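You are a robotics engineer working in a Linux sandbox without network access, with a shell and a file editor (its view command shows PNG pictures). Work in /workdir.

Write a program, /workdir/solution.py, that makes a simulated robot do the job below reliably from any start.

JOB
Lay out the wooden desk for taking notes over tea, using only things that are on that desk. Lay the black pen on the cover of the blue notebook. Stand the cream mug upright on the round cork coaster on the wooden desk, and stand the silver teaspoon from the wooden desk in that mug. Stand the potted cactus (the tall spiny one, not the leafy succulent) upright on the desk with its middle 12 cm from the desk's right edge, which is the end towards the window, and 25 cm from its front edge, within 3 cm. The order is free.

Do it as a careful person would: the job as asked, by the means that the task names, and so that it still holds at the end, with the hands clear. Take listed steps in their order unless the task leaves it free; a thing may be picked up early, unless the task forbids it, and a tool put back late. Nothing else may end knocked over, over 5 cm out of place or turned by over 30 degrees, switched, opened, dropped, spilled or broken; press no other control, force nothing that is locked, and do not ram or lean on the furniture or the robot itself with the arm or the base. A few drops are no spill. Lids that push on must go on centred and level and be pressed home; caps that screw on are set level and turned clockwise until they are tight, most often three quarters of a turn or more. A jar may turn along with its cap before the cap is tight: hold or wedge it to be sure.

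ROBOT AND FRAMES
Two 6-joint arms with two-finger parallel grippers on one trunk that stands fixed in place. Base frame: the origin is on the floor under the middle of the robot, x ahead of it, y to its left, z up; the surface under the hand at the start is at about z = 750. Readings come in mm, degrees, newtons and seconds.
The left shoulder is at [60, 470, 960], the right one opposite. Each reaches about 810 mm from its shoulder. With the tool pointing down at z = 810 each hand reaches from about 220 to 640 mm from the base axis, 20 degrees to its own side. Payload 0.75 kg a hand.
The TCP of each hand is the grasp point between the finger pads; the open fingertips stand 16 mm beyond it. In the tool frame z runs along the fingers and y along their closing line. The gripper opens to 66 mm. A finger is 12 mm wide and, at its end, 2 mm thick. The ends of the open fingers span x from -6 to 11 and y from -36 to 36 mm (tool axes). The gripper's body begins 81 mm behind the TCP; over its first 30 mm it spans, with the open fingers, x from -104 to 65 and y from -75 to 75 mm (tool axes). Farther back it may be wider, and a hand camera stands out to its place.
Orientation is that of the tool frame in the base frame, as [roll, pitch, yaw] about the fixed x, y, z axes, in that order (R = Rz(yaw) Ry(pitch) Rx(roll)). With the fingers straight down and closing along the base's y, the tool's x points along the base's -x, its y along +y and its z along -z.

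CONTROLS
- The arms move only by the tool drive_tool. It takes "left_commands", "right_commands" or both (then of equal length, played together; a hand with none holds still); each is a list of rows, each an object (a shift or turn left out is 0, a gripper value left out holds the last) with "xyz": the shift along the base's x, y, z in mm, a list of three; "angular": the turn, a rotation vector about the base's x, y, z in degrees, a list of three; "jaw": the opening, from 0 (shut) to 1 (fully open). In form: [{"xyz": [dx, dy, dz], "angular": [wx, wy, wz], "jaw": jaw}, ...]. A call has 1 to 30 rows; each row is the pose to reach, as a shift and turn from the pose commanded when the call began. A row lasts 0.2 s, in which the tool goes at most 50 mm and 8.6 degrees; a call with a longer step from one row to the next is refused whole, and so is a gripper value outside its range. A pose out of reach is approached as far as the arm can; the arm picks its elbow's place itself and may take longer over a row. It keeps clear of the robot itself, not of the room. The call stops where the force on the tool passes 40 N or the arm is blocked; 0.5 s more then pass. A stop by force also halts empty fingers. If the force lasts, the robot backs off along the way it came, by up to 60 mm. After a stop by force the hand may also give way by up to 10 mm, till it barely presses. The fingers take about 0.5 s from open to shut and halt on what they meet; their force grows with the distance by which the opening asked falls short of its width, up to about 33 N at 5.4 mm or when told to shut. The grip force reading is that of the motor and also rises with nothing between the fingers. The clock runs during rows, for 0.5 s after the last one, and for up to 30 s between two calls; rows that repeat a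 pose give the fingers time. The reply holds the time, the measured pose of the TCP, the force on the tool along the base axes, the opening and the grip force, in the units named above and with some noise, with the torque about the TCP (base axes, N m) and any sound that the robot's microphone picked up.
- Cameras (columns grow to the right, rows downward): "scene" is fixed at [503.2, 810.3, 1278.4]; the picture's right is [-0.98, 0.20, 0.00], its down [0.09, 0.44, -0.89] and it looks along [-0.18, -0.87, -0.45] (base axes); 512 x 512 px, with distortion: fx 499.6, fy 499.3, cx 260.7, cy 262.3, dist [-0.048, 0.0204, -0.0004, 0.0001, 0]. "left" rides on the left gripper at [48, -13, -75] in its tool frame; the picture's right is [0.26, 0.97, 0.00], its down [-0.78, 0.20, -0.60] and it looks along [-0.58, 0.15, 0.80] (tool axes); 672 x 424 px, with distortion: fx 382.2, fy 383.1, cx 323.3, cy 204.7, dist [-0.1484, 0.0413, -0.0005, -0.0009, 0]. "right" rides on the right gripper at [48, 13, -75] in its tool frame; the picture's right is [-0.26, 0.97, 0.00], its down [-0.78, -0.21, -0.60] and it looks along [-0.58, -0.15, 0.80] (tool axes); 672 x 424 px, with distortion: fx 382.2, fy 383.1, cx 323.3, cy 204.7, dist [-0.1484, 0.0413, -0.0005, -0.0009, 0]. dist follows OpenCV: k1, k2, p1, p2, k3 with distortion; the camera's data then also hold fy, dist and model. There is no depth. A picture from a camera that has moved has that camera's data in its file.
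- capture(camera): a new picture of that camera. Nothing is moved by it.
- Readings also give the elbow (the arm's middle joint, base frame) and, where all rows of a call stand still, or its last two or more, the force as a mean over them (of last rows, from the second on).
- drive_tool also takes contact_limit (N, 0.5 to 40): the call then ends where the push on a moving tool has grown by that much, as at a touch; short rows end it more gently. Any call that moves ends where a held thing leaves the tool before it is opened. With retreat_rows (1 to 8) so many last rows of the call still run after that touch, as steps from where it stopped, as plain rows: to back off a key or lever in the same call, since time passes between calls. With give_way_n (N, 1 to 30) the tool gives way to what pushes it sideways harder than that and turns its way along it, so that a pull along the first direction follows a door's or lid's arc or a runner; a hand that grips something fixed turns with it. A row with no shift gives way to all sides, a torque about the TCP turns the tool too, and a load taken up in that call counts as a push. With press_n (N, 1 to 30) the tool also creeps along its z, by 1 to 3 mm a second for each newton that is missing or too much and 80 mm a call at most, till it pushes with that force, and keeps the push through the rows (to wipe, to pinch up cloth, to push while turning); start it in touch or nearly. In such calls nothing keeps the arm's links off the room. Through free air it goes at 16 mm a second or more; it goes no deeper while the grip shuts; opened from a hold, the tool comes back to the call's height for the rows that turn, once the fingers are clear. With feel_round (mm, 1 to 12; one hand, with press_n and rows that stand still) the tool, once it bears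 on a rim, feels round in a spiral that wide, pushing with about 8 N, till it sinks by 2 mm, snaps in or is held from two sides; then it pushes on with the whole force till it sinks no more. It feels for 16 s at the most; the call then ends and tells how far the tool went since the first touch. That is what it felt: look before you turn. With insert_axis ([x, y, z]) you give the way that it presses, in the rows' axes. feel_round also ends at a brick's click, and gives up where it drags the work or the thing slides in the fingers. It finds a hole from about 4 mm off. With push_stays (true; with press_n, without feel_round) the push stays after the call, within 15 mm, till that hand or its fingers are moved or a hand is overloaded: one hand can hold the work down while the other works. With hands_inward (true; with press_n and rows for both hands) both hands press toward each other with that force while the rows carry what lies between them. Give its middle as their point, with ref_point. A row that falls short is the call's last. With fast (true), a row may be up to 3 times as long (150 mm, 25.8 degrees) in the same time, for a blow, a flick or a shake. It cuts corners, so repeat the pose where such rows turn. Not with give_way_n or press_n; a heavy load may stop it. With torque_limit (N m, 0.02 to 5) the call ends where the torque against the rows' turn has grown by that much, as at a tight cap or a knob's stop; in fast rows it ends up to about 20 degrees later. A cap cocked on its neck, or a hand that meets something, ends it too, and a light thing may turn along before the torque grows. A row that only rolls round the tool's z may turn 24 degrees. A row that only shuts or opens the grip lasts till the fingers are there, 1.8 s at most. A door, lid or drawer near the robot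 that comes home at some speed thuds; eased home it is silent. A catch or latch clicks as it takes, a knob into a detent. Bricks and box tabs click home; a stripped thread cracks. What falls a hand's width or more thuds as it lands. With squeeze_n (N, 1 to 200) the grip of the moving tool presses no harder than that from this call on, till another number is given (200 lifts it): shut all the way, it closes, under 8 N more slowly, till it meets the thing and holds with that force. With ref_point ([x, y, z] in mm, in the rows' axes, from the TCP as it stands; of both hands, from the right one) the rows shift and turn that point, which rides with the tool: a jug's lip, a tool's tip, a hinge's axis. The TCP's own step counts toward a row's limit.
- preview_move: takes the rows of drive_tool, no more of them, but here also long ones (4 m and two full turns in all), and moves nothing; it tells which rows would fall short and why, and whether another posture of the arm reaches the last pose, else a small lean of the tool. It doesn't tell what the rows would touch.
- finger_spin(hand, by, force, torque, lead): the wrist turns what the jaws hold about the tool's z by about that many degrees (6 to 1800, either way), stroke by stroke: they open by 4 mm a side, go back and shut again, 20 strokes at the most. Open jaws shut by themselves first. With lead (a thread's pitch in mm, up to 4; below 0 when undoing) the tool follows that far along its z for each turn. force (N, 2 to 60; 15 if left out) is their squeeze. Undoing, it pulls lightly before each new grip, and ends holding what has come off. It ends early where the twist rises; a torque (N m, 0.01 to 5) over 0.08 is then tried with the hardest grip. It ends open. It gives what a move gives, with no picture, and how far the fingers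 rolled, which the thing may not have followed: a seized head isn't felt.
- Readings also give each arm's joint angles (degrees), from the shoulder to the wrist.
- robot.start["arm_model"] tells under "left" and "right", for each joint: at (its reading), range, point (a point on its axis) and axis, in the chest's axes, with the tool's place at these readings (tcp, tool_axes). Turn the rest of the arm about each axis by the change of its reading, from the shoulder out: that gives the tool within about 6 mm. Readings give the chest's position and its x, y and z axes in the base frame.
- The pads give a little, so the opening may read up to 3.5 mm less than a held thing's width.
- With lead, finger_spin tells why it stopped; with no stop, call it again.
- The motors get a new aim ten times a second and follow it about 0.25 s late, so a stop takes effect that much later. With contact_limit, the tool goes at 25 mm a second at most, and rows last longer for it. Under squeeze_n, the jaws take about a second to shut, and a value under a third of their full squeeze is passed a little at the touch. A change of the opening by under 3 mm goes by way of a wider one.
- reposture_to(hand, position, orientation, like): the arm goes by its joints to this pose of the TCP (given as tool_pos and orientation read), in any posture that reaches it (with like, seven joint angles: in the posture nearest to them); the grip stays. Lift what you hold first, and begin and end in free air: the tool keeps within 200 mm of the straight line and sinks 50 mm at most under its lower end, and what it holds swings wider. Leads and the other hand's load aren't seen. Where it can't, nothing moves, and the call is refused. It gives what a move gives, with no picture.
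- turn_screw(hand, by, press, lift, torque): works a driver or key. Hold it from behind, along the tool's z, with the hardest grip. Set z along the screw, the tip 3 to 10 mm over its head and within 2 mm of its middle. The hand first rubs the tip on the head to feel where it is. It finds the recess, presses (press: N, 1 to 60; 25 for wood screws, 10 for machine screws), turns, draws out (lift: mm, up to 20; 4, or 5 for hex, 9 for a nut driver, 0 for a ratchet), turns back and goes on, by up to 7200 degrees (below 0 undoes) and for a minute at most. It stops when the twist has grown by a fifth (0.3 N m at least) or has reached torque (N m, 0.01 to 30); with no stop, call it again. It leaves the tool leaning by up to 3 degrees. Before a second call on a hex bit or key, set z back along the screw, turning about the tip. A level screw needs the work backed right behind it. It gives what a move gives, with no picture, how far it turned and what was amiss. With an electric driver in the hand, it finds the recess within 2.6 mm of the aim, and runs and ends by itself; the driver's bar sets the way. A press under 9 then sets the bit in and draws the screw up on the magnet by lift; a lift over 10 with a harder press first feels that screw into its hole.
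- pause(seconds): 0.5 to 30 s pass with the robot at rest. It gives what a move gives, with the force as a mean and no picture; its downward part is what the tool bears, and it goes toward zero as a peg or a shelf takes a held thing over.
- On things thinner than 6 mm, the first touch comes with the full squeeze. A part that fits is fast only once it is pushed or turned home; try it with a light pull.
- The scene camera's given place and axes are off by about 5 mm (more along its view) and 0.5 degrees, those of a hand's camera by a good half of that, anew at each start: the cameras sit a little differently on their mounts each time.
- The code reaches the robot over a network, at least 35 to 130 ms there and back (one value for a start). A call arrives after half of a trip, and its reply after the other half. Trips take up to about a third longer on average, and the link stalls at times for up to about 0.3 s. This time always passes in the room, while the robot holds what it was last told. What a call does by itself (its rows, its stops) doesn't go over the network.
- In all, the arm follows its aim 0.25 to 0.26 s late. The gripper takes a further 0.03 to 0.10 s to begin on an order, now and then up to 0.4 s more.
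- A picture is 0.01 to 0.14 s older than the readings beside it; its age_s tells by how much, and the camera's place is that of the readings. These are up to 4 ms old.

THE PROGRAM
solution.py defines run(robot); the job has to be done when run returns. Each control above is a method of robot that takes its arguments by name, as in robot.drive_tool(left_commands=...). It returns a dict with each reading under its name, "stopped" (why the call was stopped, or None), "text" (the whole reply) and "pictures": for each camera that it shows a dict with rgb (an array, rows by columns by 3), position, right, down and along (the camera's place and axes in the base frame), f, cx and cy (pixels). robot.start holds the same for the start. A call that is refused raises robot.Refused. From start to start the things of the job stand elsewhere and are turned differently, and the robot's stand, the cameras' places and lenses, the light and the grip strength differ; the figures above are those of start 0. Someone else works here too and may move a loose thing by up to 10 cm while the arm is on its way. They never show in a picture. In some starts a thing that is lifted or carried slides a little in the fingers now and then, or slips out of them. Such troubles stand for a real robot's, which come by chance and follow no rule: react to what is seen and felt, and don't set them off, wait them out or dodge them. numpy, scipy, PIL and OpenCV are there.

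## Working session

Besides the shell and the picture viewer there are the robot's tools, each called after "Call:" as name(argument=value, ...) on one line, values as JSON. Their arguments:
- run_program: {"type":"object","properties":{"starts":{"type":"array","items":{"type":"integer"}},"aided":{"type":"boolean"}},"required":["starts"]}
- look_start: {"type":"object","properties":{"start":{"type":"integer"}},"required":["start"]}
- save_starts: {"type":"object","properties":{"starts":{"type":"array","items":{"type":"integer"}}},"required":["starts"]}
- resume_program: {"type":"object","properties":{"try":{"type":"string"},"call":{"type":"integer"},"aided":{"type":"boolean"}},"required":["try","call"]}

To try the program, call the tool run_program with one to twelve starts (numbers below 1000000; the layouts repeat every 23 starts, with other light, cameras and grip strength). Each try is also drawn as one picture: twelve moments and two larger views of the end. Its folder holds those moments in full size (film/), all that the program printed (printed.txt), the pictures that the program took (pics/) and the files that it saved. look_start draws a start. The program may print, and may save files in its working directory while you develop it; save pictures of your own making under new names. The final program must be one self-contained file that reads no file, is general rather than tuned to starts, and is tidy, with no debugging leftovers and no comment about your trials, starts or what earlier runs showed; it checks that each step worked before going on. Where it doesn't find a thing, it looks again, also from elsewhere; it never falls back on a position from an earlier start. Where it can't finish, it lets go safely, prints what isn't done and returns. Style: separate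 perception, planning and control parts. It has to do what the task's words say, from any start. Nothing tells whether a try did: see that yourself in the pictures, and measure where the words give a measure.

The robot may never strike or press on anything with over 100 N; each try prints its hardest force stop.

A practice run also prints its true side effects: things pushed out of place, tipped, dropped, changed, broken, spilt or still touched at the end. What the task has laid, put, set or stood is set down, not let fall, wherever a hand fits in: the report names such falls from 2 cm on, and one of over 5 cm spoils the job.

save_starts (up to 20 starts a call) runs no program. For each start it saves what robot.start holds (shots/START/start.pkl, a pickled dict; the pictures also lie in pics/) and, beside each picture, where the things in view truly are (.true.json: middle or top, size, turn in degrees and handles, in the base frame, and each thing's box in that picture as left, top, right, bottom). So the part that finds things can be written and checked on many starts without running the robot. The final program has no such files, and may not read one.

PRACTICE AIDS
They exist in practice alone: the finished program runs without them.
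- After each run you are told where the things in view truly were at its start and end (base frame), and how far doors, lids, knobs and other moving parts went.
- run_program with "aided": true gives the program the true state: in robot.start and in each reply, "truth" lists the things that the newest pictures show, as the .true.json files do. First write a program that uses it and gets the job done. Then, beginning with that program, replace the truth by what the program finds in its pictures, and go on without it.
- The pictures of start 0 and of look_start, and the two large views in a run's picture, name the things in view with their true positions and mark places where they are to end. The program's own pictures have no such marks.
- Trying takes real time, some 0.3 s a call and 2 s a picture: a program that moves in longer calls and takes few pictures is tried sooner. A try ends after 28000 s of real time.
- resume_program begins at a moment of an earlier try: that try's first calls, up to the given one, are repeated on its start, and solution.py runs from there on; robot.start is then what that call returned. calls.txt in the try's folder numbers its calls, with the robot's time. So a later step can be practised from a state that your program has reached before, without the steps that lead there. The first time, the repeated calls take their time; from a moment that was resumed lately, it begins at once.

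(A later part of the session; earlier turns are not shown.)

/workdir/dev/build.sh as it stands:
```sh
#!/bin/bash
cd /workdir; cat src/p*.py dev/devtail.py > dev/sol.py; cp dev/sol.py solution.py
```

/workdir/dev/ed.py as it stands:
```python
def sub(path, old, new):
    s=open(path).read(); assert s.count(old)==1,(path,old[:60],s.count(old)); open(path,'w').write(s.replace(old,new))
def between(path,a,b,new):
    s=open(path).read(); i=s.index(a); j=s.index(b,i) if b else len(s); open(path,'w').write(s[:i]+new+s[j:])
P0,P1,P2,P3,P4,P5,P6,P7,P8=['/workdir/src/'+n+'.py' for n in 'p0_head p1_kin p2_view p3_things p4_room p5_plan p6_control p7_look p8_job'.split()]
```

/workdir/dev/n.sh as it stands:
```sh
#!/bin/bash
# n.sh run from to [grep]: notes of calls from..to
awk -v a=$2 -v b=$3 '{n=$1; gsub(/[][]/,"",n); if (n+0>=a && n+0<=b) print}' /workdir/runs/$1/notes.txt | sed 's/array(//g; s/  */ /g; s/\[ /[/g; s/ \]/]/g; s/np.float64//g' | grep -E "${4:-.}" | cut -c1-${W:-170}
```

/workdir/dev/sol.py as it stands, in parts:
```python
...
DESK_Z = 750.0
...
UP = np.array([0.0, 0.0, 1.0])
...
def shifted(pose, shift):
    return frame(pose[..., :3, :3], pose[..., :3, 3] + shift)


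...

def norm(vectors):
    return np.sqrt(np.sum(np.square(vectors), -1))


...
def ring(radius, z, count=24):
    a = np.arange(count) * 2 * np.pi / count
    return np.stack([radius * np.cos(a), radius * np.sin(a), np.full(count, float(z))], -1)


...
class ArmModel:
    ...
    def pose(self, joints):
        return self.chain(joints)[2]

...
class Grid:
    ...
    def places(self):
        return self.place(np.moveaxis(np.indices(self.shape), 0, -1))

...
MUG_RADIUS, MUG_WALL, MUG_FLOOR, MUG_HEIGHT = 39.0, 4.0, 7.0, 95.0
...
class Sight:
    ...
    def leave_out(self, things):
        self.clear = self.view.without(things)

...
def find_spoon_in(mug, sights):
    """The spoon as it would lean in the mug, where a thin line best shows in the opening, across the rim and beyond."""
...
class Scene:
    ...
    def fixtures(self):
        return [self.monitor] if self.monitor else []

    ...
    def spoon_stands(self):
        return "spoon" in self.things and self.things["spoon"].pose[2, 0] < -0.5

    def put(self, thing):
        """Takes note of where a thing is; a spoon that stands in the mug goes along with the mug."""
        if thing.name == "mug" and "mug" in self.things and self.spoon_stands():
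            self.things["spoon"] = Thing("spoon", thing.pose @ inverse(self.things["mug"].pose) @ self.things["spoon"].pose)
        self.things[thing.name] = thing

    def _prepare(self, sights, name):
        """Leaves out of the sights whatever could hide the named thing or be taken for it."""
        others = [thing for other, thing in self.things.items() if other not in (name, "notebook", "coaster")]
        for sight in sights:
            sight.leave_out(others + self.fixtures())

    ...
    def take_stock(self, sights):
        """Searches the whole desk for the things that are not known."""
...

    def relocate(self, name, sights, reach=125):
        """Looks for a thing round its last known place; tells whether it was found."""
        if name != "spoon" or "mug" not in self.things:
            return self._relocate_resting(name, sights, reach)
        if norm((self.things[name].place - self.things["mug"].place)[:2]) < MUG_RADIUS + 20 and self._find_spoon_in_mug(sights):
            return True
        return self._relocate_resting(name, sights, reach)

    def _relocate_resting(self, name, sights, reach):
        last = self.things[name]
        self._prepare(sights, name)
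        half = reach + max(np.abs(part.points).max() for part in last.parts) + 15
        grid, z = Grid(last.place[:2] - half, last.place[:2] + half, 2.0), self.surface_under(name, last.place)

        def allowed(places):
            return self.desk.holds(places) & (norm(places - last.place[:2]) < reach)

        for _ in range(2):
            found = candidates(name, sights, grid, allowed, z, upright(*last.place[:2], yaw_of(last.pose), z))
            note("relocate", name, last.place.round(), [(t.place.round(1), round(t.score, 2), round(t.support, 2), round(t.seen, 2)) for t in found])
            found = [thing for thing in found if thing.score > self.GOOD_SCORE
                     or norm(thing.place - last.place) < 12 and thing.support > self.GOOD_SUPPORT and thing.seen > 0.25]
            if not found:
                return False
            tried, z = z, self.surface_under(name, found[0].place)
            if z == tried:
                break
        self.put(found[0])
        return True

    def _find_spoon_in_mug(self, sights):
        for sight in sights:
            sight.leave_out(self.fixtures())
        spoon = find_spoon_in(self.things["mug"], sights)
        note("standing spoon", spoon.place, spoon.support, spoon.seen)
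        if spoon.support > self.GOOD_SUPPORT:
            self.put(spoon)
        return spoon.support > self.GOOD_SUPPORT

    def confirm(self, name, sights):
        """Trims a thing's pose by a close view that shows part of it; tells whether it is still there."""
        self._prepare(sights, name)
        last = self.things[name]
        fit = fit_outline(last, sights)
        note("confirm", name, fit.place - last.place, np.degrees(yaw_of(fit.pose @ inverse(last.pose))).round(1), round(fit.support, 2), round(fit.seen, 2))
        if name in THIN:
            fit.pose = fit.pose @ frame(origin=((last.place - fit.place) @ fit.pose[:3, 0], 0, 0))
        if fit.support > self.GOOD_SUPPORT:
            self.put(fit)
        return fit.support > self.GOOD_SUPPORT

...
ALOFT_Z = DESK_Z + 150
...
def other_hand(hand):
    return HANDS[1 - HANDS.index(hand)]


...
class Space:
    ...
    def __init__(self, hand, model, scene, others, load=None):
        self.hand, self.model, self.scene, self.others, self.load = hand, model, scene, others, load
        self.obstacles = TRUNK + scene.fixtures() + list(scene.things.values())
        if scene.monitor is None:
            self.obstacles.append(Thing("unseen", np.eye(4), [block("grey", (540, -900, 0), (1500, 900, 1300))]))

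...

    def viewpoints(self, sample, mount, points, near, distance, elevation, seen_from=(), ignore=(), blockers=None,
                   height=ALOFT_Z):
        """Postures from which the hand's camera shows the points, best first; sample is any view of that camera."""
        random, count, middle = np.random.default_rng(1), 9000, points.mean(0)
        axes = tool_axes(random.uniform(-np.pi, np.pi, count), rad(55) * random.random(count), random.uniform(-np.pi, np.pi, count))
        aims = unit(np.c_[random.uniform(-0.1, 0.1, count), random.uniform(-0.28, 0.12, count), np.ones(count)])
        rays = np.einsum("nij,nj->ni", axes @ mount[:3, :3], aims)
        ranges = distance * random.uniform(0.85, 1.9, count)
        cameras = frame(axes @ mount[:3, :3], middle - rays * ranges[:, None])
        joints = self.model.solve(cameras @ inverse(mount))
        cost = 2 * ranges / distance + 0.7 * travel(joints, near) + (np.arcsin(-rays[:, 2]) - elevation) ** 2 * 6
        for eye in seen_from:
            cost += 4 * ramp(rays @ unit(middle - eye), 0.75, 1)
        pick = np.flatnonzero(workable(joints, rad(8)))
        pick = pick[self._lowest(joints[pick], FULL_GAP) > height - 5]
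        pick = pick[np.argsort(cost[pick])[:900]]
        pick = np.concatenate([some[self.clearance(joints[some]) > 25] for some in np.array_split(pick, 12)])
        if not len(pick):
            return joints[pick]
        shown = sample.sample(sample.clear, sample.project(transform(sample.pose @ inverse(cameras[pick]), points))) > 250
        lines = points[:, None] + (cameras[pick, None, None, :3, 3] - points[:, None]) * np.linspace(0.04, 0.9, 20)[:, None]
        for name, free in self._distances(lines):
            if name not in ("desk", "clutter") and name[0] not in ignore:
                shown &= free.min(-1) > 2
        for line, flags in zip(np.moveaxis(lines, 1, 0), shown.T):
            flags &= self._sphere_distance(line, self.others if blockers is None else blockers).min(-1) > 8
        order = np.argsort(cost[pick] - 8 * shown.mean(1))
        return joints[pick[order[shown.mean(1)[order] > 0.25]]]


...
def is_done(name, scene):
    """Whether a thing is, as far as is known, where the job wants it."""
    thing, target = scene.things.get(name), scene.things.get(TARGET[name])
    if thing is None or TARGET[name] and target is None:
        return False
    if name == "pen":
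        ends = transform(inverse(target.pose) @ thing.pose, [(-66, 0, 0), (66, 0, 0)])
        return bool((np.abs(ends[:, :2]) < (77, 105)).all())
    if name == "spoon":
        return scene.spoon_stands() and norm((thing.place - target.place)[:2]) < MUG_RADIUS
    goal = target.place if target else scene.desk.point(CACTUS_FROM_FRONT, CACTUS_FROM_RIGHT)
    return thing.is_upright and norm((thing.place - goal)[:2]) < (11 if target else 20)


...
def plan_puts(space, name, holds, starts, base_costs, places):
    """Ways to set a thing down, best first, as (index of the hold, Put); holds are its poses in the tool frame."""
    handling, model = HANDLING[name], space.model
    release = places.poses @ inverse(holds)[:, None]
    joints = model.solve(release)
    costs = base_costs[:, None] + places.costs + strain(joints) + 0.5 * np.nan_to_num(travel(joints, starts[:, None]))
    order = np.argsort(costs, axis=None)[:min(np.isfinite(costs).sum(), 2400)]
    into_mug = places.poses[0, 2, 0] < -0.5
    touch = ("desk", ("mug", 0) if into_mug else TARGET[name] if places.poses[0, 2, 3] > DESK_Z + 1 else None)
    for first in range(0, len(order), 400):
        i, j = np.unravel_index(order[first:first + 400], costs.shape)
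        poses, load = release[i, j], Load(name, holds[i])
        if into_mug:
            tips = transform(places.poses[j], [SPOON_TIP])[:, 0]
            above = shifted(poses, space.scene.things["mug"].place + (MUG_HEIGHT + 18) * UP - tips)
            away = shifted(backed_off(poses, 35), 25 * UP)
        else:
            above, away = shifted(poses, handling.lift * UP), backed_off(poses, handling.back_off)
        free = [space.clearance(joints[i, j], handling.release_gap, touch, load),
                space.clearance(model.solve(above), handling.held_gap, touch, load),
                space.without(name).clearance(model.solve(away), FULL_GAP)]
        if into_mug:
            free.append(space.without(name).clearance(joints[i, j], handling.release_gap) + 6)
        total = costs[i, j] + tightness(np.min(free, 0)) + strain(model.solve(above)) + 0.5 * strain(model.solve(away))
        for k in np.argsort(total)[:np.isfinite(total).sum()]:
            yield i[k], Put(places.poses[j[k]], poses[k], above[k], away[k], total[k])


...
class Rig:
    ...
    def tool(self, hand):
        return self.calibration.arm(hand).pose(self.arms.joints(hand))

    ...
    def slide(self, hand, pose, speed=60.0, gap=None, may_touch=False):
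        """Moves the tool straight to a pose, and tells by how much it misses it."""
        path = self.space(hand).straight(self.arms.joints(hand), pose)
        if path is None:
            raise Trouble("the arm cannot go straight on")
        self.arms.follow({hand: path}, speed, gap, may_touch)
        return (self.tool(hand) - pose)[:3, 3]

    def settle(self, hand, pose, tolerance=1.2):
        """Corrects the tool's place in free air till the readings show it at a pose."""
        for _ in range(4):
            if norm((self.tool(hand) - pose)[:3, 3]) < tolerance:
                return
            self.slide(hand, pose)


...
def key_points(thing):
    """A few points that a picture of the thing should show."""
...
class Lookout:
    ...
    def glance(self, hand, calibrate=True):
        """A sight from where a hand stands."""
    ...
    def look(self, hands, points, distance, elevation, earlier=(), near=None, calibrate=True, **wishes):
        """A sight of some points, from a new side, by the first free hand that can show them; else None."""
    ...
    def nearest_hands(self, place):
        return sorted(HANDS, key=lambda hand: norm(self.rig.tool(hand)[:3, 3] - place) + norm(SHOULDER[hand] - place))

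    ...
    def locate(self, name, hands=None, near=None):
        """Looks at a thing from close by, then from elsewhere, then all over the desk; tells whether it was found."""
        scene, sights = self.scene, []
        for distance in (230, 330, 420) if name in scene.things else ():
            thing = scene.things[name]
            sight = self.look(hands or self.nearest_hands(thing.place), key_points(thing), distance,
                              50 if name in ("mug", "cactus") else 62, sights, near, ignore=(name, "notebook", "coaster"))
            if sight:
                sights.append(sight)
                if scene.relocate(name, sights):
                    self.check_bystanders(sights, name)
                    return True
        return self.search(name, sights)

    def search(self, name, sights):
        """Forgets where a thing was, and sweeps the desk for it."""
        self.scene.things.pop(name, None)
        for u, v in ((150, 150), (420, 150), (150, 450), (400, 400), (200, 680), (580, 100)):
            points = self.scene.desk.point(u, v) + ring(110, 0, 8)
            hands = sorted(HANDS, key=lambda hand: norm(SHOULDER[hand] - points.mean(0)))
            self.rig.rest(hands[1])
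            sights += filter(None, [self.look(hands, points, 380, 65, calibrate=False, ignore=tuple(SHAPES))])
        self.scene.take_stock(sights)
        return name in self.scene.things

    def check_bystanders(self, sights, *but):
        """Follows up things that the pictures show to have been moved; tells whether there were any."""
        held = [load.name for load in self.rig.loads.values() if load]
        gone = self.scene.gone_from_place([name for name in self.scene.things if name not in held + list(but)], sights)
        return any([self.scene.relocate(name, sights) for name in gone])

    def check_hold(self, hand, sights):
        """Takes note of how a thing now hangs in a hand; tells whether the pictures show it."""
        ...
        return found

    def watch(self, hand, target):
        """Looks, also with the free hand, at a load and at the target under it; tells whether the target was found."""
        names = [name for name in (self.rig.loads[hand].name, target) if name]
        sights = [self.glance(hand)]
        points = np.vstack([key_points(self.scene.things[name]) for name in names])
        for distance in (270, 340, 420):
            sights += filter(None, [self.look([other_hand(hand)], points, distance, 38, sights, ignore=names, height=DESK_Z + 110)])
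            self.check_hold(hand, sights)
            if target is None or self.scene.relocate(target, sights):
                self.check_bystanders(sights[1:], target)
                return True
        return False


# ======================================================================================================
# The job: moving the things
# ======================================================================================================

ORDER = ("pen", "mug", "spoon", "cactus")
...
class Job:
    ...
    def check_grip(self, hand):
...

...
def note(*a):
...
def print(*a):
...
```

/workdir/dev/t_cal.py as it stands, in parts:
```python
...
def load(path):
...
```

```bash
cd /workdir && cat src/p8_job.py dev/devtail.py dev/ed.py dev/f.sh
```

```text
# ======================================================================================================
# The job: moving the things
# ======================================================================================================

ORDER = ("pen", "mug", "spoon", "cactus")
SETBACKS = (Trouble, ValueError, LookupError, ArithmeticError, cv2.error)
NOT_DONE = {"pen": "the pen does not lie on the notebook", "mug": "the mug does not stand on the coaster",
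            "spoon": "the teaspoon does not stand in the mug", "cactus": "the cactus does not stand in its place"}


class Job:
    """Moves the things one by one, and checks each step."""

    TRIES = 7

    def __init__(self, robot):
        self.scene = Scene()
        self.rig = Rig(robot, Calibration(robot.start), self.scene)
        self.arms, self.lookout = self.rig.arms, Lookout(robot, self.rig)

    def spaces(self, hands=HANDS):
        """The room that each of these arms has while the other one rests."""
        return [self.rig.space(hand, posture(other_hand(hand), REST)) for hand in hands]

    def postures(self):
        return {hand: self.arms.joints(hand) for hand in HANDS}

    def plan(self, name):
        """A pick for a thing, and the places halfway to which it is to go first where it lies awkwardly."""
        places = final_places(name, self.scene)
        pick = best_pick(self.spaces(), name, places, self.postures())
        note("plan", name, pick and (pick.hand, round(pick.cost, 2)))
        if pick is None or pick.cost > AWKWARD + 1:
            halfway = halfway_places(self.spaces(), name, places, self.postures())
            first = halfway and best_pick(self.spaces(), name, halfway, self.postures())
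            note("halfway", first and (first.hand, round(first.cost, 2), first.put.goal[:2, 3]))
            if first and (pick is None or first.cost < pick.cost - 1):
                return first, halfway
        if pick is None:
            raise Trouble("there is no way to take it")
        return pick, None

    def approach(self, name, places, pick):
        """Brings the open hand over the thing; gives the pick as a picture from there corrects it."""
        hand = pick.hand
        self.rig.rest(other_hand(hand))
        if not self.lookout.locate(name, [hand], pick.hover):
            raise Trouble("it was not found")
        pick = best_pick(self.spaces([hand]), name, places, self.postures())
        if pick is None or not self.rig.go(hand, pick.hover):
            raise Trouble("there is no way to it")
        note("pick", hand, "tilt", np.degrees(np.arccos(-pick.grasp[2, 2] * .99999)).round(), (inverse(self.scene.things[name].pose) @ pick.grasp)[:3, 3], round(pick.cost, 1))
        expected, sights = self.scene.things[name], [self.lookout.glance(hand)]
        if not self.scene.confirm(name, sights) or self.lookout.check_bystanders(sights, name):
            raise Trouble("things have been moved")
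        return pick._replace(grasp=self.scene.things[name].pose @ inverse(expected.pose) @ pick.grasp)

    def grasp(self, name, pick):
        """Closes in on the thing, grips it and lifts it."""
        rig, hand, handling = self.rig, pick.hand, HANDLING[name]
        ready = backed_off(pick.grasp, 14 if handling.press else 45)
        rig.slide(hand, ready, gap=handling.open_gap)
        rig.settle(hand, ready)
        if self.scene.gone_from_place([name], [self.lookout.glance(hand, calibrate=False)], 0.12):
            raise Trouble("it has been moved")
        self.scene.tried_grasps.append(pick.grasp)
        rig.slide(hand, shifted(pick.grasp, -handling.press * UP), 35, may_touch=True)
        miss = (rig.tool(hand) - pick.grasp)[:3, 3]
        note("grasp miss", miss, miss @ pick.grasp[:3, :3])
        if miss @ pick.grasp[:3, 2] < -8 or norm(miss) > 11:
            raise Trouble("the fingers met something on their way")
        if not handling.press:
            self.arms.relax(hand)
        self.arms.set_gap(hand, 0, 5)
        tool = rig.tool(hand)
        off_centre = transform(inverse(tool), [pick.grasp[:3, 3]])[0, 1]
        rig.loads[hand] = Load(name, frame(origin=(0, -off_centre, 0)) @ inverse(tool) @ self.scene.things[name].pose)
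        note("gripped", name, self.arms.gap(hand), (tool - pick.grasp)[:3, 3])
        for shift in pick.lifts:
            self.check_grip(hand)
            rig.slide(hand, shifted(tool, shift), 50)
        self.check_grip(hand)

    def check_grip(self, hand):
        if not self.rig.grips(hand):
            raise Trouble("the fingers do not hold it")

    def carry(self, hand, places):
        """Takes the load to just above the best of the places."""
        for options in (places, leaning_too(places)):
            space, load, joints = self.rig.space(hand), self.rig.loads[hand], self.arms.joints(hand)
            for _, put in itertools.islice(plan_puts(space, load.name, load.pose[None], joints[None], np.zeros(1), options), 30):
                path = carry_path(space, joints, put)
                if path is not None:
                    self.arms.follow({hand: path}, 130)
                    self.check_grip(hand)
                    return put
            self.rig.rest(other_hand(hand))
        raise Trouble("there is no way to carry it")

    def lower(self, hand, put):
        """Lowers the load till it is borne; tells whether it came all the way down."""
        if self.rig.loads[hand].name == "spoon":
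            self.rig.settle(hand, put.above, 4)
        for height, speed in ((9, 50), (-2, 25)):
            miss = self.rig.slide(hand, shifted(put.release, height * UP), speed, may_touch=height < 0)
            note("put miss", height, miss)
            self.check_grip(hand)
            if miss[2] > 10:
                return False
        self.arms.relax(hand)
        return True

    def stands_well(self, hand, put):
        """Whether a tall load is seen to stand upright at its place, before it is let go."""
        if self.rig.loads[hand].name in THIN:
            return True
        self.lookout.check_hold(hand, [self.lookout.glance(camera, calibrate=False) for camera in HANDS])
        thing = self.rig.held(hand)
        miss = thing.place - put.goal[:3, 3]
        note("stands", miss, np.degrees(np.arccos(thing.pose[2, 2] * .99999)))
        return thing.pose[2, 2] > np.cos(rad(10)) and norm(miss[:2]) < 7 and miss[2] < 10

    def let_go(self, hand, put):
        name = self.rig.loads[hand].name
        self.arms.set_gap(hand, HANDLING[name].release_gap)
        self.rig.loads[hand] = None
        self.scene.put(Thing(name, put.goal))
        self.rig.slide(hand, put.away, 50)
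        self.arms.set_gap(hand, FULL_GAP, 1)

    def deliver(self, hand, halfway=None):
        """Sets the load down at its final place, or at one of the places halfway, going by pictures of both."""
        name = self.rig.loads[hand].name
        put = self.carry(hand, halfway or final_places(name, self.scene))
        for _ in range(5):
            if not self.lookout.watch(hand, None if halfway else TARGET[name]):
                raise Trouble(f"the {TARGET[name]} was not found")
            watched, put = put, self.carry(hand, halfway or final_places(name, self.scene))
            if norm((put.above - watched.above)[:3, 3]) > 35 or norm(turn_between(put.above, watched.above)) > rad(25):
                continue
            if self.lower(hand, put) and self.stands_well(hand, put):
                return self.let_go(hand, put)
            self.rig.slide(hand, put.above)
        raise Trouble("it does not come to rest in its place")

    def move(self, name):
        """One go at taking a thing to its place, or halfway."""
        for needed in filter(None, (name, TARGET[name])):
            if needed not in self.scene.things and not self.lookout.search(needed, []):
                raise Trouble(f"the {needed} was not found")
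        pick, halfway = self.plan(name)
        pick = self.approach(name, halfway or final_places(name, self.scene), pick)
        self.grasp(name, pick)
        self.deliver(pick.hand, halfway)

    def put_aside(self, hand):
        """Sets a load down on bare desk, or failing that on whatever is under it."""
        thing = self.rig.held(hand)
        with contextlib.suppress(Trouble):
            self.deliver(hand, free_places(self.rig.space(hand), thing.name, thing.place))
        for _ in range(2):
            if self.rig.loads[hand] and self.rig.grips(hand):
                height = min(hull[:, 2].min() for hull in self.rig.held(hand).hulls()) - DESK_Z
                with contextlib.suppress(Trouble):
                    self.rig.slide(hand, shifted(self.rig.tool(hand), -height * UP), 25, may_touch=True)

    def recover(self, hand):
        """Empties a hand, opens it and draws it clear."""
        rig = self.rig
        if rig.loads[hand] and rig.grips(hand):
            self.put_aside(hand)
        if rig.loads[hand]:
            thing, rig.loads[hand] = rig.held(hand), None
            self.scene.put(Thing(thing.name, upright(*thing.place[:2], yaw_of(thing.pose))))
            self.arms.set_gap(hand, HANDLING[thing.name].release_gap)
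        if rig.space(hand).clearance(self.arms.joints(hand)) < 15:
            rig.slide(hand, backed_off(rig.tool(hand), 55))
        self.arms.set_gap(hand, FULL_GAP, 1)

    def attempt(self, name, step, *arguments):
        """Runs a step; where it goes wrong, says so and frees the hands."""
        try:
            step(*arguments)
        except SETBACKS as trouble:
            note("TRACE", "" if isinstance(trouble, Trouble) else _tb.format_exc())
            print(f"{name}: {trouble}")
            for hand in HANDS:
                with contextlib.suppress(*SETBACKS):
                    self.recover(hand)

    def open_steps(self):
        return [name for name in ORDER if not is_done(name, self.scene)]

    def work(self):
        """Works till a last look at every thing shows the job done, or the tries are used up."""
        self.lookout.survey()
        tries, checked = dict.fromkeys(ORDER, 0), set()
        while True:
            to_do = [name for name in self.open_steps() if tries[name] < self.TRIES]
            if "mug" in to_do and "spoon" in to_do:
                to_do.remove("spoon")
            if to_do:
                name = min(to_do, key=lambda name: tries[name] // 3)
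                tries[name], checked = tries[name] + 1, set()
                self.attempt(name, self.move, name)
            elif len(checked) < len(ORDER):
                name = next(name for name in ORDER if name not in checked)
            else:
                return
            if name in self.scene.things:
                self.attempt(name, self.lookout.locate, name)
            checked.add(name)


def run(robot):
    job = Job(robot)
    job.attempt("the job", job.work)
    for hand in HANDS * 2:
        job.attempt("clearing the hands", job.rig.rest, hand)
    for name in job.open_steps():
        print("Not done:", NOT_DONE[name])


# ---- development only
import pickle as _pk, time as _tm, traceback as _tb, builtins as _bi
np.set_printoptions(suppress=True, linewidth=250, precision=2, legacy='1.25')
_LOG, _NOTES, _ECHO, _JOB = [], [], [False], []
_TN = {'mug': 'mug', 'cactus': 'potted cactus', 'notebook': 'notebook', 'coaster': 'coaster', 'pen': 'pen', 'spoon': 'teaspoon'}
_MID = {'mug': (19, 0, 47.5), 'cactus': (0, 0, 61.5), 'notebook': (0, 0, 6.5), 'coaster': (0, 0, 3), 'pen': (0, 0, 5), 'spoon': (0, 0, 6.5)}
def note(*a):
    _NOTES.append('[%d] ' % len(_LOG) + ' '.join(str(x) for x in a))
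    if _ECHO[0]: _bi.print(_NOTES[-1])
def print(*a):
    note('PRINT', *a); s = ' '.join(map(str, a))
    if sum('PRINT ' + s in n for n in _NOTES) < 2: _bi.print('[%d]' % len(_LOG), s[:60] if len(s) < 300 else s[-200:])
def _spy(o, last={}):
    if not _JOB or 'truth' not in o or 'left_tool_pos' not in o: return
    job = _JOB[0].rig
    for t in o['truth']:
        if 'centre' in t and t['name'] in _TN.values() and t['centre'][1] > -700:
            held = [h for h, l in job.loads.items() if l and _TN[l.name] == t['name']]
            if held:
                h = held[0]; l = job.loads[h]; T = job.calibration.arm(h).pose(NOMINAL_ARM[h].solve(read_pose(o, h)))
                e = np.array(t['centre']) - transform(T @ l.pose, [_MID[l.name]])[0]
                note('    TRUE held', l.name, t['centre'], 'off', e.round(1), 'in tool', (e @ T[:3, :3]).round(1), 'tilt', t.get('tilt'), 'believed %.0f' % np.degrees(np.arccos(min(1, (T @ l.pose)[2, 2]))), 'gap', o[h + '_finger_gap'])
            elif t['name'] not in last or norm(np.subtract(last[t['name']], t['centre'])) > 1.8:
                note('    TRUE', t['name'], t['centre'], 'yaw', t['yaw'], 'tilt', t.get('tilt'), 'was', last.get(t['name']))
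            else: continue
            last[t['name']] = t['centre']
class _Rec:
    def __init__(s, r): s.r, s.start, s.Refused = r, r.start, r.Refused
    def __getattr__(s, n):
        def f(**k):
            try: o = getattr(s.r, n)(**k)
            except s.Refused as e:
                _LOG.append((n, k, str(e))); note('REFUSED', n, e); raise
            _LOG.append((n, k, dict(o))); _spy(o); return o
        return f
_init = Job.__init__
def _init2(s, r): _JOB[:] = [s]; _init(s, r)
Job.__init__ = _init2
_CALLS, _SIGHTS = [], {}
def _tap(n):
    f = getattr(Scene, n)
    def g(s, *a):
        ids = []
        for x in next(x for x in a if isinstance(x, list) and (not x or isinstance(x[0], Sight))):
            ids.append(x.view.call); _SIGHTS[x.view.call] = (x.view.camera, x.view.pose, np.packbits(x.view.clear > 0), _JOB[0].lookout.casts[x.view.camera])
        tr = {t['name']: t for l in _LOG[-4:] if not isinstance(l[2], str) for t in l[2].get('truth', ()) if 'centre' in t and t['centre'][1] > -700}
        before = {k: t.pose for k, t in s.things.items()}; r = f(s, *a)
        _CALLS.append(dict(call=len(_LOG), fn=n, name=a[0], tool=a[1] if n == 'find_held' else None, ids=ids, before=before, after={k: t.pose for k, t in s.things.items()}, desk=s.desk.pose, truth=tr, result=r))
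        return r
    setattr(Scene, n, g)
for _n in ('relocate', 'confirm', 'find_held'): _tap(_n)
_vo = Lookout.view_of
def _vo2(s, c, *a, **k): v = _vo(s, c, *a, **k); v.call = len(_LOG) or c; return v
Lookout.view_of = _vo2
_run = run
def run(robot):
    t = _tm.process_time()
    try: _run(_Rec(robot))
    except Exception: print(_tb.format_exc())
    _bi.print('cpu %.0f calls %d' % (_tm.process_time() - t, len(_LOG)))
    if type(robot).__name__ == 'Replay': return
    _pk.dump((_CALLS, _SIGHTS), open('taps.pkl', 'wb'))
    open('notes.txt', 'w').write('\n'.join(_NOTES)); _pk.dump((dict(robot.start), _LOG), open('rec.pkl', 'wb'))
def sub(path, old, new):
    s=open(path).read(); assert s.count(old)==1,(path,old[:60],s.count(old)); open(path,'w').write(s.replace(old,new))
def between(path,a,b,new):
    s=open(path).read(); i=s.index(a); j=s.index(b,i) if b else len(s); open(path,'w').write(s[:i]+new+s[j:])
P0,P1,P2,P3,P4,P5,P6,P7,P8=['/workdir/src/'+n+'.py' for n in 'p0_head p1_kin p2_view p3_things p4_room p5_plan p6_control p7_look p8_job'.split()]
#!/bin/bash
W=${W:-170} /workdir/dev/n.sh "$@" | sed 's/run .* lag/lag/' | grep -v -E 'TRACE $|still there\? [a-z]* 0.6'
```

```bash
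cd /workdir && ls runs | tail -20; cat dev/n.sh; python3 - <<'E'
import pickle,glob
for r in sorted(glob.glob('runs/01[34]_start*')):
    s,log=pickle.load(open(r+'/rec.pkl','rb'))
    for i,(n,k,o) in enumerate(log):
        if not isinstance(o,str) and o.get('stopped'): print(r,i+1,n,o['stopped'][:150])
E
```

```text
010_start2
010_start5
010_start7
010_start9
011_start1
011_start5
011_start7
011_start9
012_start0
013_start1
013_start20
013_start6
013_start7
013_start9
014_start11
014_start15
014_start20
014_start3
014_start4
014_start8
#!/bin/bash
# n.sh run from to [grep]: notes of calls from..to
awk -v a=$2 -v b=$3 '{n=$1; gsub(/[][]/,"",n); if (n+0>=a && n+0<=b) print}' /workdir/runs/$1/notes.txt | sed 's/array(//g; s/  */ /g; s/\[ /[/g; s/ \]/]/g; s/np.float64//g' | grep -E "${4:-.}" | cut -c1-${W:-170}
runs/013_start20 80 drive_tool stopped in row 3 (right hand): the force on the tool passed its limit at 40 N (the readings are from after the stop); the commanded pose is now the me
runs/013_start20 82 drive_tool stopped in row 4 (right hand): the force on the tool passed its limit at 40 N (the readings are from after the stop); the commanded pose is now the me
runs/013_start20 103 drive_tool stopped in row 5 (right hand): the force on the tool passed its limit at 40 N (the readings are from after the stop); the commanded pose is now the me
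runs/013_start20 215 drive_tool stopped in row 2 (right hand): the force on the tool passed its limit at 40 N (the readings are from after the stop); the commanded pose is now the me
runs/013_start20 221 drive_tool stopped in row 3 (right hand): the force on the tool passed its limit at 40 N (the readings are from after the stop); the commanded pose is now the me
runs/014_start11 88 drive_tool stopped in row 10 (left hand): the held thing left the tool; the commanded pose is now the measured one
runs/014_start3 119 drive_tool stopped in row 1 (right hand): the force on the tool passed its limit at 40 N (the readings are from after the stop); the commanded pose is now the me
runs/014_start4 73 drive_tool stopped in row 4 (left hand): the force on the tool passed its limit at 40 N (the readings are from after the stop); the commanded pose is now the mea
runs/014_start4 103 drive_tool stopped in row 1 (right hand): the force on the tool passed its limit at 55 N (the readings are from after the stop); the commanded pose is now the me
runs/014_start4 106 drive_tool stopped in row 1 (right hand): the held thing left the tool; the commanded pose is now the measured one
runs/014_start8 41 drive_tool stopped in row 1 (left hand): the force on the tool passed its limit at 40 N (the readings are from after the stop); the commanded pose is now the mea
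```

```bash
cd /workdir && dev/f.sh 014_start4 96 108 | cut -c1-200
```

```text
[96] moved right miss [-3.08 0.78 -1.39] lag [0.23 -0.68 0.13 -0.41 0.06 0.95] F [0.3, -2.5, 6.0] 
[97] moved right miss [-1.88 -1.72 -1.69] lag [0.45 0.97 0.01 -0.53 -0.15 0.85] F [7.3, 1.4, -9.9] 
[98] moved right miss [-0.58 -1.72 -1.49] lag [0.07 0.99 0.35 -0.24 0.21 0.52] F [3.6, 0.1, -8.5] 
[99] moved right miss [-0.18 -1.22 -0.79] lag [0.03 0.87 0.64 -0.29 -0.33 0.19] F [-0.3, -1.2, -8.4] 
[100] moved right miss [-1.08 -0.12 -0.09] lag [0.09 -0.83 0.97 -0.1 -0.57 0.35] F [-9.3, -2.0, 4.9] 
[101] still there? spoon 0.12 0.88 0.41 [0. 1. 0.]
[102] moved right miss [1.75 -1.05 3.] lag [-0.22 -1.42 0.94 -0.78 0.26 0.53] F [-12.8, -8.9, 19.4] 
[102] grasp miss [1.79 -1.03 0.55] [-0.86 1.6 -1.13]
[103] TRUE teaspoon [310.0, -278.0, 757.0] yaw 101.0 tilt 18 was [312.0, -279.0, 757.0]
[104] TRUE teaspoon [308.0, -278.0, 757.0] yaw 102.0 tilt 20 was [310.0, -278.0, 757.0]
[104] gripped spoon 7.7 [-2.76 -0.86 0.49]
[105] TRUE held spoon [302.0, -279.0, 757.0] off [-4.4 4.7 -9.9] in tool [-0.2 -3.3 11.4] tilt 18 believed 1 gap 0.0
[105] moved right miss [-4.11 -1.14 -1.47] lag [0.18 1.21 0.32 -0.65 -0.19 0.45] F [10.5, 2.3, -11.7] 
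[105] PRINT spoon: the fingers do not hold it
[106] TRUE held spoon [302.0, -279.0, 757.0] off [-4.1 4.8 -10.] in tool [-0.2 -3. 11.5] tilt 18 believed 1 gap 0.0
[108] moved right miss [-2.02 -1.46 -4.66] lag [0.09 2.08 1.24 -0.17 -0.46 -0.1] F [-3.6, 1.4, -10.7] 
```

```bash
cd /workdir && cp -r src src_bak_$(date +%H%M) && python3 - <<'E'
import sys; sys.path.insert(0,'dev')
from ed import *
between(P4,'    def relocate(self, name, sights, reach=125):','        last = self.things[name]\n        self._prepare(sights, name)\n        half','''    def relocate(self, name, sights, reach=125):
        """Looks for a resting thing round its last known place; tells whether it was found."""
''')
between(P4,'    def _find_spoon_in_mug','    def confirm','''    def find_standing_spoon(self, sights):
        """Looks for the spoon in the mug; tells whether it stands there."""
        for sight in sights:
            sight.leave_out(self.fixtures())
        spoon = find_spoon_in(self.things["mug"], sights)
        note("standing spoon", len(sights), spoon.place, spoon.support)
        if spoon.support > self.GOOD_SUPPORT:
            self.put(spoon)
        return spoon.support > self.GOOD_SUPPORT

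''')
sub(P4,'''    def put(self, thing):''','''    def spoon_is_at_mug(self, reach):
        spoon, mug = self.things.get("spoon"), self.things.get("mug")
        return bool(spoon and mug) and norm((spoon.place - mug.place)[:2]) < reach

    def put(self, thing):''')
sub(P5,'scene.spoon_stands() and norm((thing.place - target.place)[:2]) < MUG_RADIUS','scene.spoon_stands() and scene.spoon_is_at_mug(MUG_RADIUS)')
sub(P7,'''        scene, sights = self.scene, []
        for distance in (230, 330, 420) if''','''        scene, sights = self.scene, []
        if name == "spoon" and scene.spoon_is_at_mug(MUG_RADIUS + 20) and self.look_into_mug():
            return True
        for distance in (230, 330, 420) if''')
sub(P7,'''    def search(self, name, sights):''','''    def look_into_mug(self):
        """Looks into the mug from at least two sides; tells whether the spoon stands in it."""
        scene, sights = self.scene, []
        for distance in (220, 220, 260, 300):
            mug = scene.things["mug"]
            sights += filter(None, [self.look(self.nearest_hands(mug.place), mug.place + ring(55, MUG_HEIGHT + 10, 8), distance, 70,
                                              sights, ignore=("mug", "spoon"))])
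            if sights and scene.relocate("mug", sights) and len(sights) > 1 and scene.find_standing_spoon(sights):
                self.check_bystanders(sights, "mug")
                return True
        return False

    def search(self, name, sights):''')
sub(P7,'''        self.scene.take_stock(sights)
        return name in self.scene.things
''','''        self.scene.take_stock(sights)
        return name in self.scene.things or name == "spoon" and "mug" in self.scene.things and self.look_into_mug()
''')
between(P7,'    def watch(self, hand, target):',None,'''    def watch(self, hand, target):
        """Looks, also with the free hand, at a load and at the target under it; tells whether the target was found."""
        names = [name for name in (self.rig.loads[hand].name, target) if name]
        sights, closing_line = [self.glance(hand)], self.rig.tool(hand)[:3, 1]
        points = np.vstack([key_points(self.scene.things[name]) for name in names])
        for distance in (270, 300, 420):
            sights += filter(None, [self.look([other_hand(hand)], points, distance, 38, sights, ignore=names,
                                              height=DESK_Z + 110, along=closing_line * (names[0] == "spoon"))])
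            if names[0] == "spoon" and distance < 300:
                continue
            self.check_hold(hand, sights)
            if target is None or self.scene.relocate(target, sights):
                self.check_bystanders(sights[1:], target)
                return True
        return False


''')
sub(P5,'''ignore=(), blockers=None,
                   height=ALOFT_Z):
        """Postures from which the hand's camera shows the points, best first; sample is any view of that camera."""''','''ignore=(), height=ALOFT_Z,
                   along=np.zeros(3)):
        """Postures from which the hand's camera shows the points, best first; sample is any view of that camera.

        Those are preferred that are near a posture, look along a line, and differ from the places seen from before.
        """''')
sub(P5,'''        for eye in seen_from:
''','''        cost -= 5 * np.abs(rays @ along)
        for eye in seen_from:
''')
sub(P5,'self.others if blockers is None else blockers','self.others')
E
grep -n "blockers" src/*.py; cat dev/taps.py; cat dev/gr1.py; cat dev/replay.py
```

```text
import sys,pickle,glob,time; sys.path.insert(0,'/workdir/dev')
from sol import *
import sol
from builtins import print
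class Run:
    def __init__(s,d): s.d=d; s.start,s.log=pickle.load(open(d+'/rec.pkl','rb')); s.calls,s.S=pickle.load(open(d+'/taps.pkl','rb'))
    def sight(s,i):
        cam,pose,clear,cast=s.S[i]; v=View(cam,(s.start if isinstance(i,str) else s.log[i-1][2])['pictures'][cam]); v.pose=pose; v.call=i
        v.clear=np.unpackbits(clear)[:v.clear.size].reshape(v.clear.shape)*np.uint8(255); return Sight(v,cast)
    def scene(s,c):
        sc=Scene(); sc.desk=Desk(c['desk'],[1,1]); sc.things={k:Thing(k,p) for k,p in c['before'].items()}; return sc
def runs(pat='runs/*'):
    for f in sorted(glob.glob(pat+'/taps.pkl')): yield Run(f[:-9])
for n in ('relocate','confirm','find_held'): setattr(Scene,n,getattr(Scene,n).__closure__[0].cell_contents)
def crop(sight,centre,things=(),half=90,size=250,text=''):
    v=sight.view; c=v.project(np.array([centre]))[0]; h=min(half*v.lens[0,0]/max((centre-v.eye)@v.pose[:3,2],30),260); k=size/(2*h)
    im=v.rgb.copy(); im=(255*(im/255.)**.7).astype(np.uint8); im[...,2][sight.clear==0]|=64
    im=cv2.warpAffine(im,np.array([[k,0,-k*(c[0]-h)],[0,k,-k*(c[1]-h)]]),(size,size),flags=cv2.INTER_CUBIC)
    for t,col in zip(things,((0,255,0),(255,0,0),(0,255,255))):
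        for p in (v.project(outline(t,v,8)[0])-c+h)*k: cv2.circle(im,(int(p[0]),int(p[1])),0,col,-1)
    cv2.putText(im,text,(3,12),0,.4,(255,255,0)); return im
def sheet(ims,n=6,path='view/q.png'):
    ims=list(ims)
    while len(ims)%n: ims.append(0*ims[0])
    cv2.imwrite(path,np.vstack([np.hstack(ims[i:i+n]) for i in range(0,len(ims),n)])[...,::-1])
from taps import *
for r in runs(*sys.argv[2:]):
    for c in r.calls:
        if c['fn']!='find_held' or c['name'] not in sys.argv[1].split(',') or r.d.endswith('013_start20'): continue
        sc=r.scene(c); n=c['name']; sc.find_held(n,c['tool'],[r.sight(i) for i in c['ids']]); tr=c['truth'].get(sol._TN[n])
        e=[(np.array(tr['centre'])-transform(P,[sol._MID[n]])[0]).round().astype(int) for P in (c['before'][n],c['after'][n],sc.things[n].pose)] if tr else ''
        print(r.d[5:],c['call'],n,sol._NOTES[-1][12:],*e)
# replays a recorded run through its own solution.py (or the current build): replay(dir, stop_at=None, current=False)
import sys,pickle,types
class Stop(BaseException): pass
class Replay:
    is_replay=True
    class Refused(Exception): pass
    def __init__(s,d,stop=None): s.start,s.log=pickle.load(open(d+'/rec.pkl','rb')); s.i=0; s.stop=stop
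    def __getattr__(s,n):
        def f(**k):
            if s.i>=len(s.log) or s.stop is not None and s.i>=s.stop: raise Stop()
            m,_,o=s.log[s.i]; s.i+=1
            if m!=n: print('diverged at',s.i,m,n); raise Stop()
            if isinstance(o,str): raise s.Refused(o)
            return o
        return f
def module(d=None):
    src=open(d+'/solution.py' if d else '/workdir/dev/sol.py').read().split('# ---- development only')[0]+open('/workdir/dev/devtail.py').read()
    M=types.ModuleType('sol'); sys.modules['sol']=M; exec(compile(src,'sol','exec'),M.__dict__); return M
def replay(d,stop=None,current=False,M=None):
    M=M or module(None if current else d); r=Replay(d,stop)
    try: M.run(r)
    except Stop: pass
    return M,M._JOB[0],r
if __name__=='__main__':
    M,j,r=replay(sys.argv[1]); pickle.dump((M._CALLS,M._SIGHTS),open(sys.argv[1]+'/taps.pkl','wb'))
```

```bash
cd /workdir && python3 - <<'E'
import sys; sys.path.insert(0,'dev')
from ed import *
sub(P8,'''    def lower(self, hand, put):
        """Lowers the load till it is borne; tells whether it came all the way down."""
        if self.rig.loads[hand].name == "spoon":
            self.rig.settle(hand, put.above, 4)
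''','''    def dip(self, hand, put):
        """Lowers the spoon's bowl past the mug's rim; tells whether the spoon stayed as it was in the fingers."""
        self.rig.settle(hand, put.above, 4)
        gap = self.arms.gap(hand)
        self.rig.slide(hand, shifted(put.above, -35 * UP), 40)
        self.check_grip(hand)
        note("dip", gap, self.arms.gap(hand))
        return abs(self.arms.gap(hand) - gap) < 1.5

    def lower(self, hand, put):
        """Lowers the load till it is borne; tells whether it came all the way down."""
        if points_down(put.goal) and not self.dip(hand, put):
            return False
''')
sub(P1,'''def norm(vectors):''','''def points_down(pose):
    return pose[2, 0] < -0.5


def norm(vectors):''')
sub(P4,'self.things["spoon"].pose[2, 0] < -0.5','points_down(self.things["spoon"].pose)')
sub(P5,'places.poses[0, 2, 0] < -0.5','points_down(places.poses[0])')
E
dev/build.sh && python3 -c "import sys; sys.path.insert(0,'dev'); import sol"
```

```text
(no output)
```

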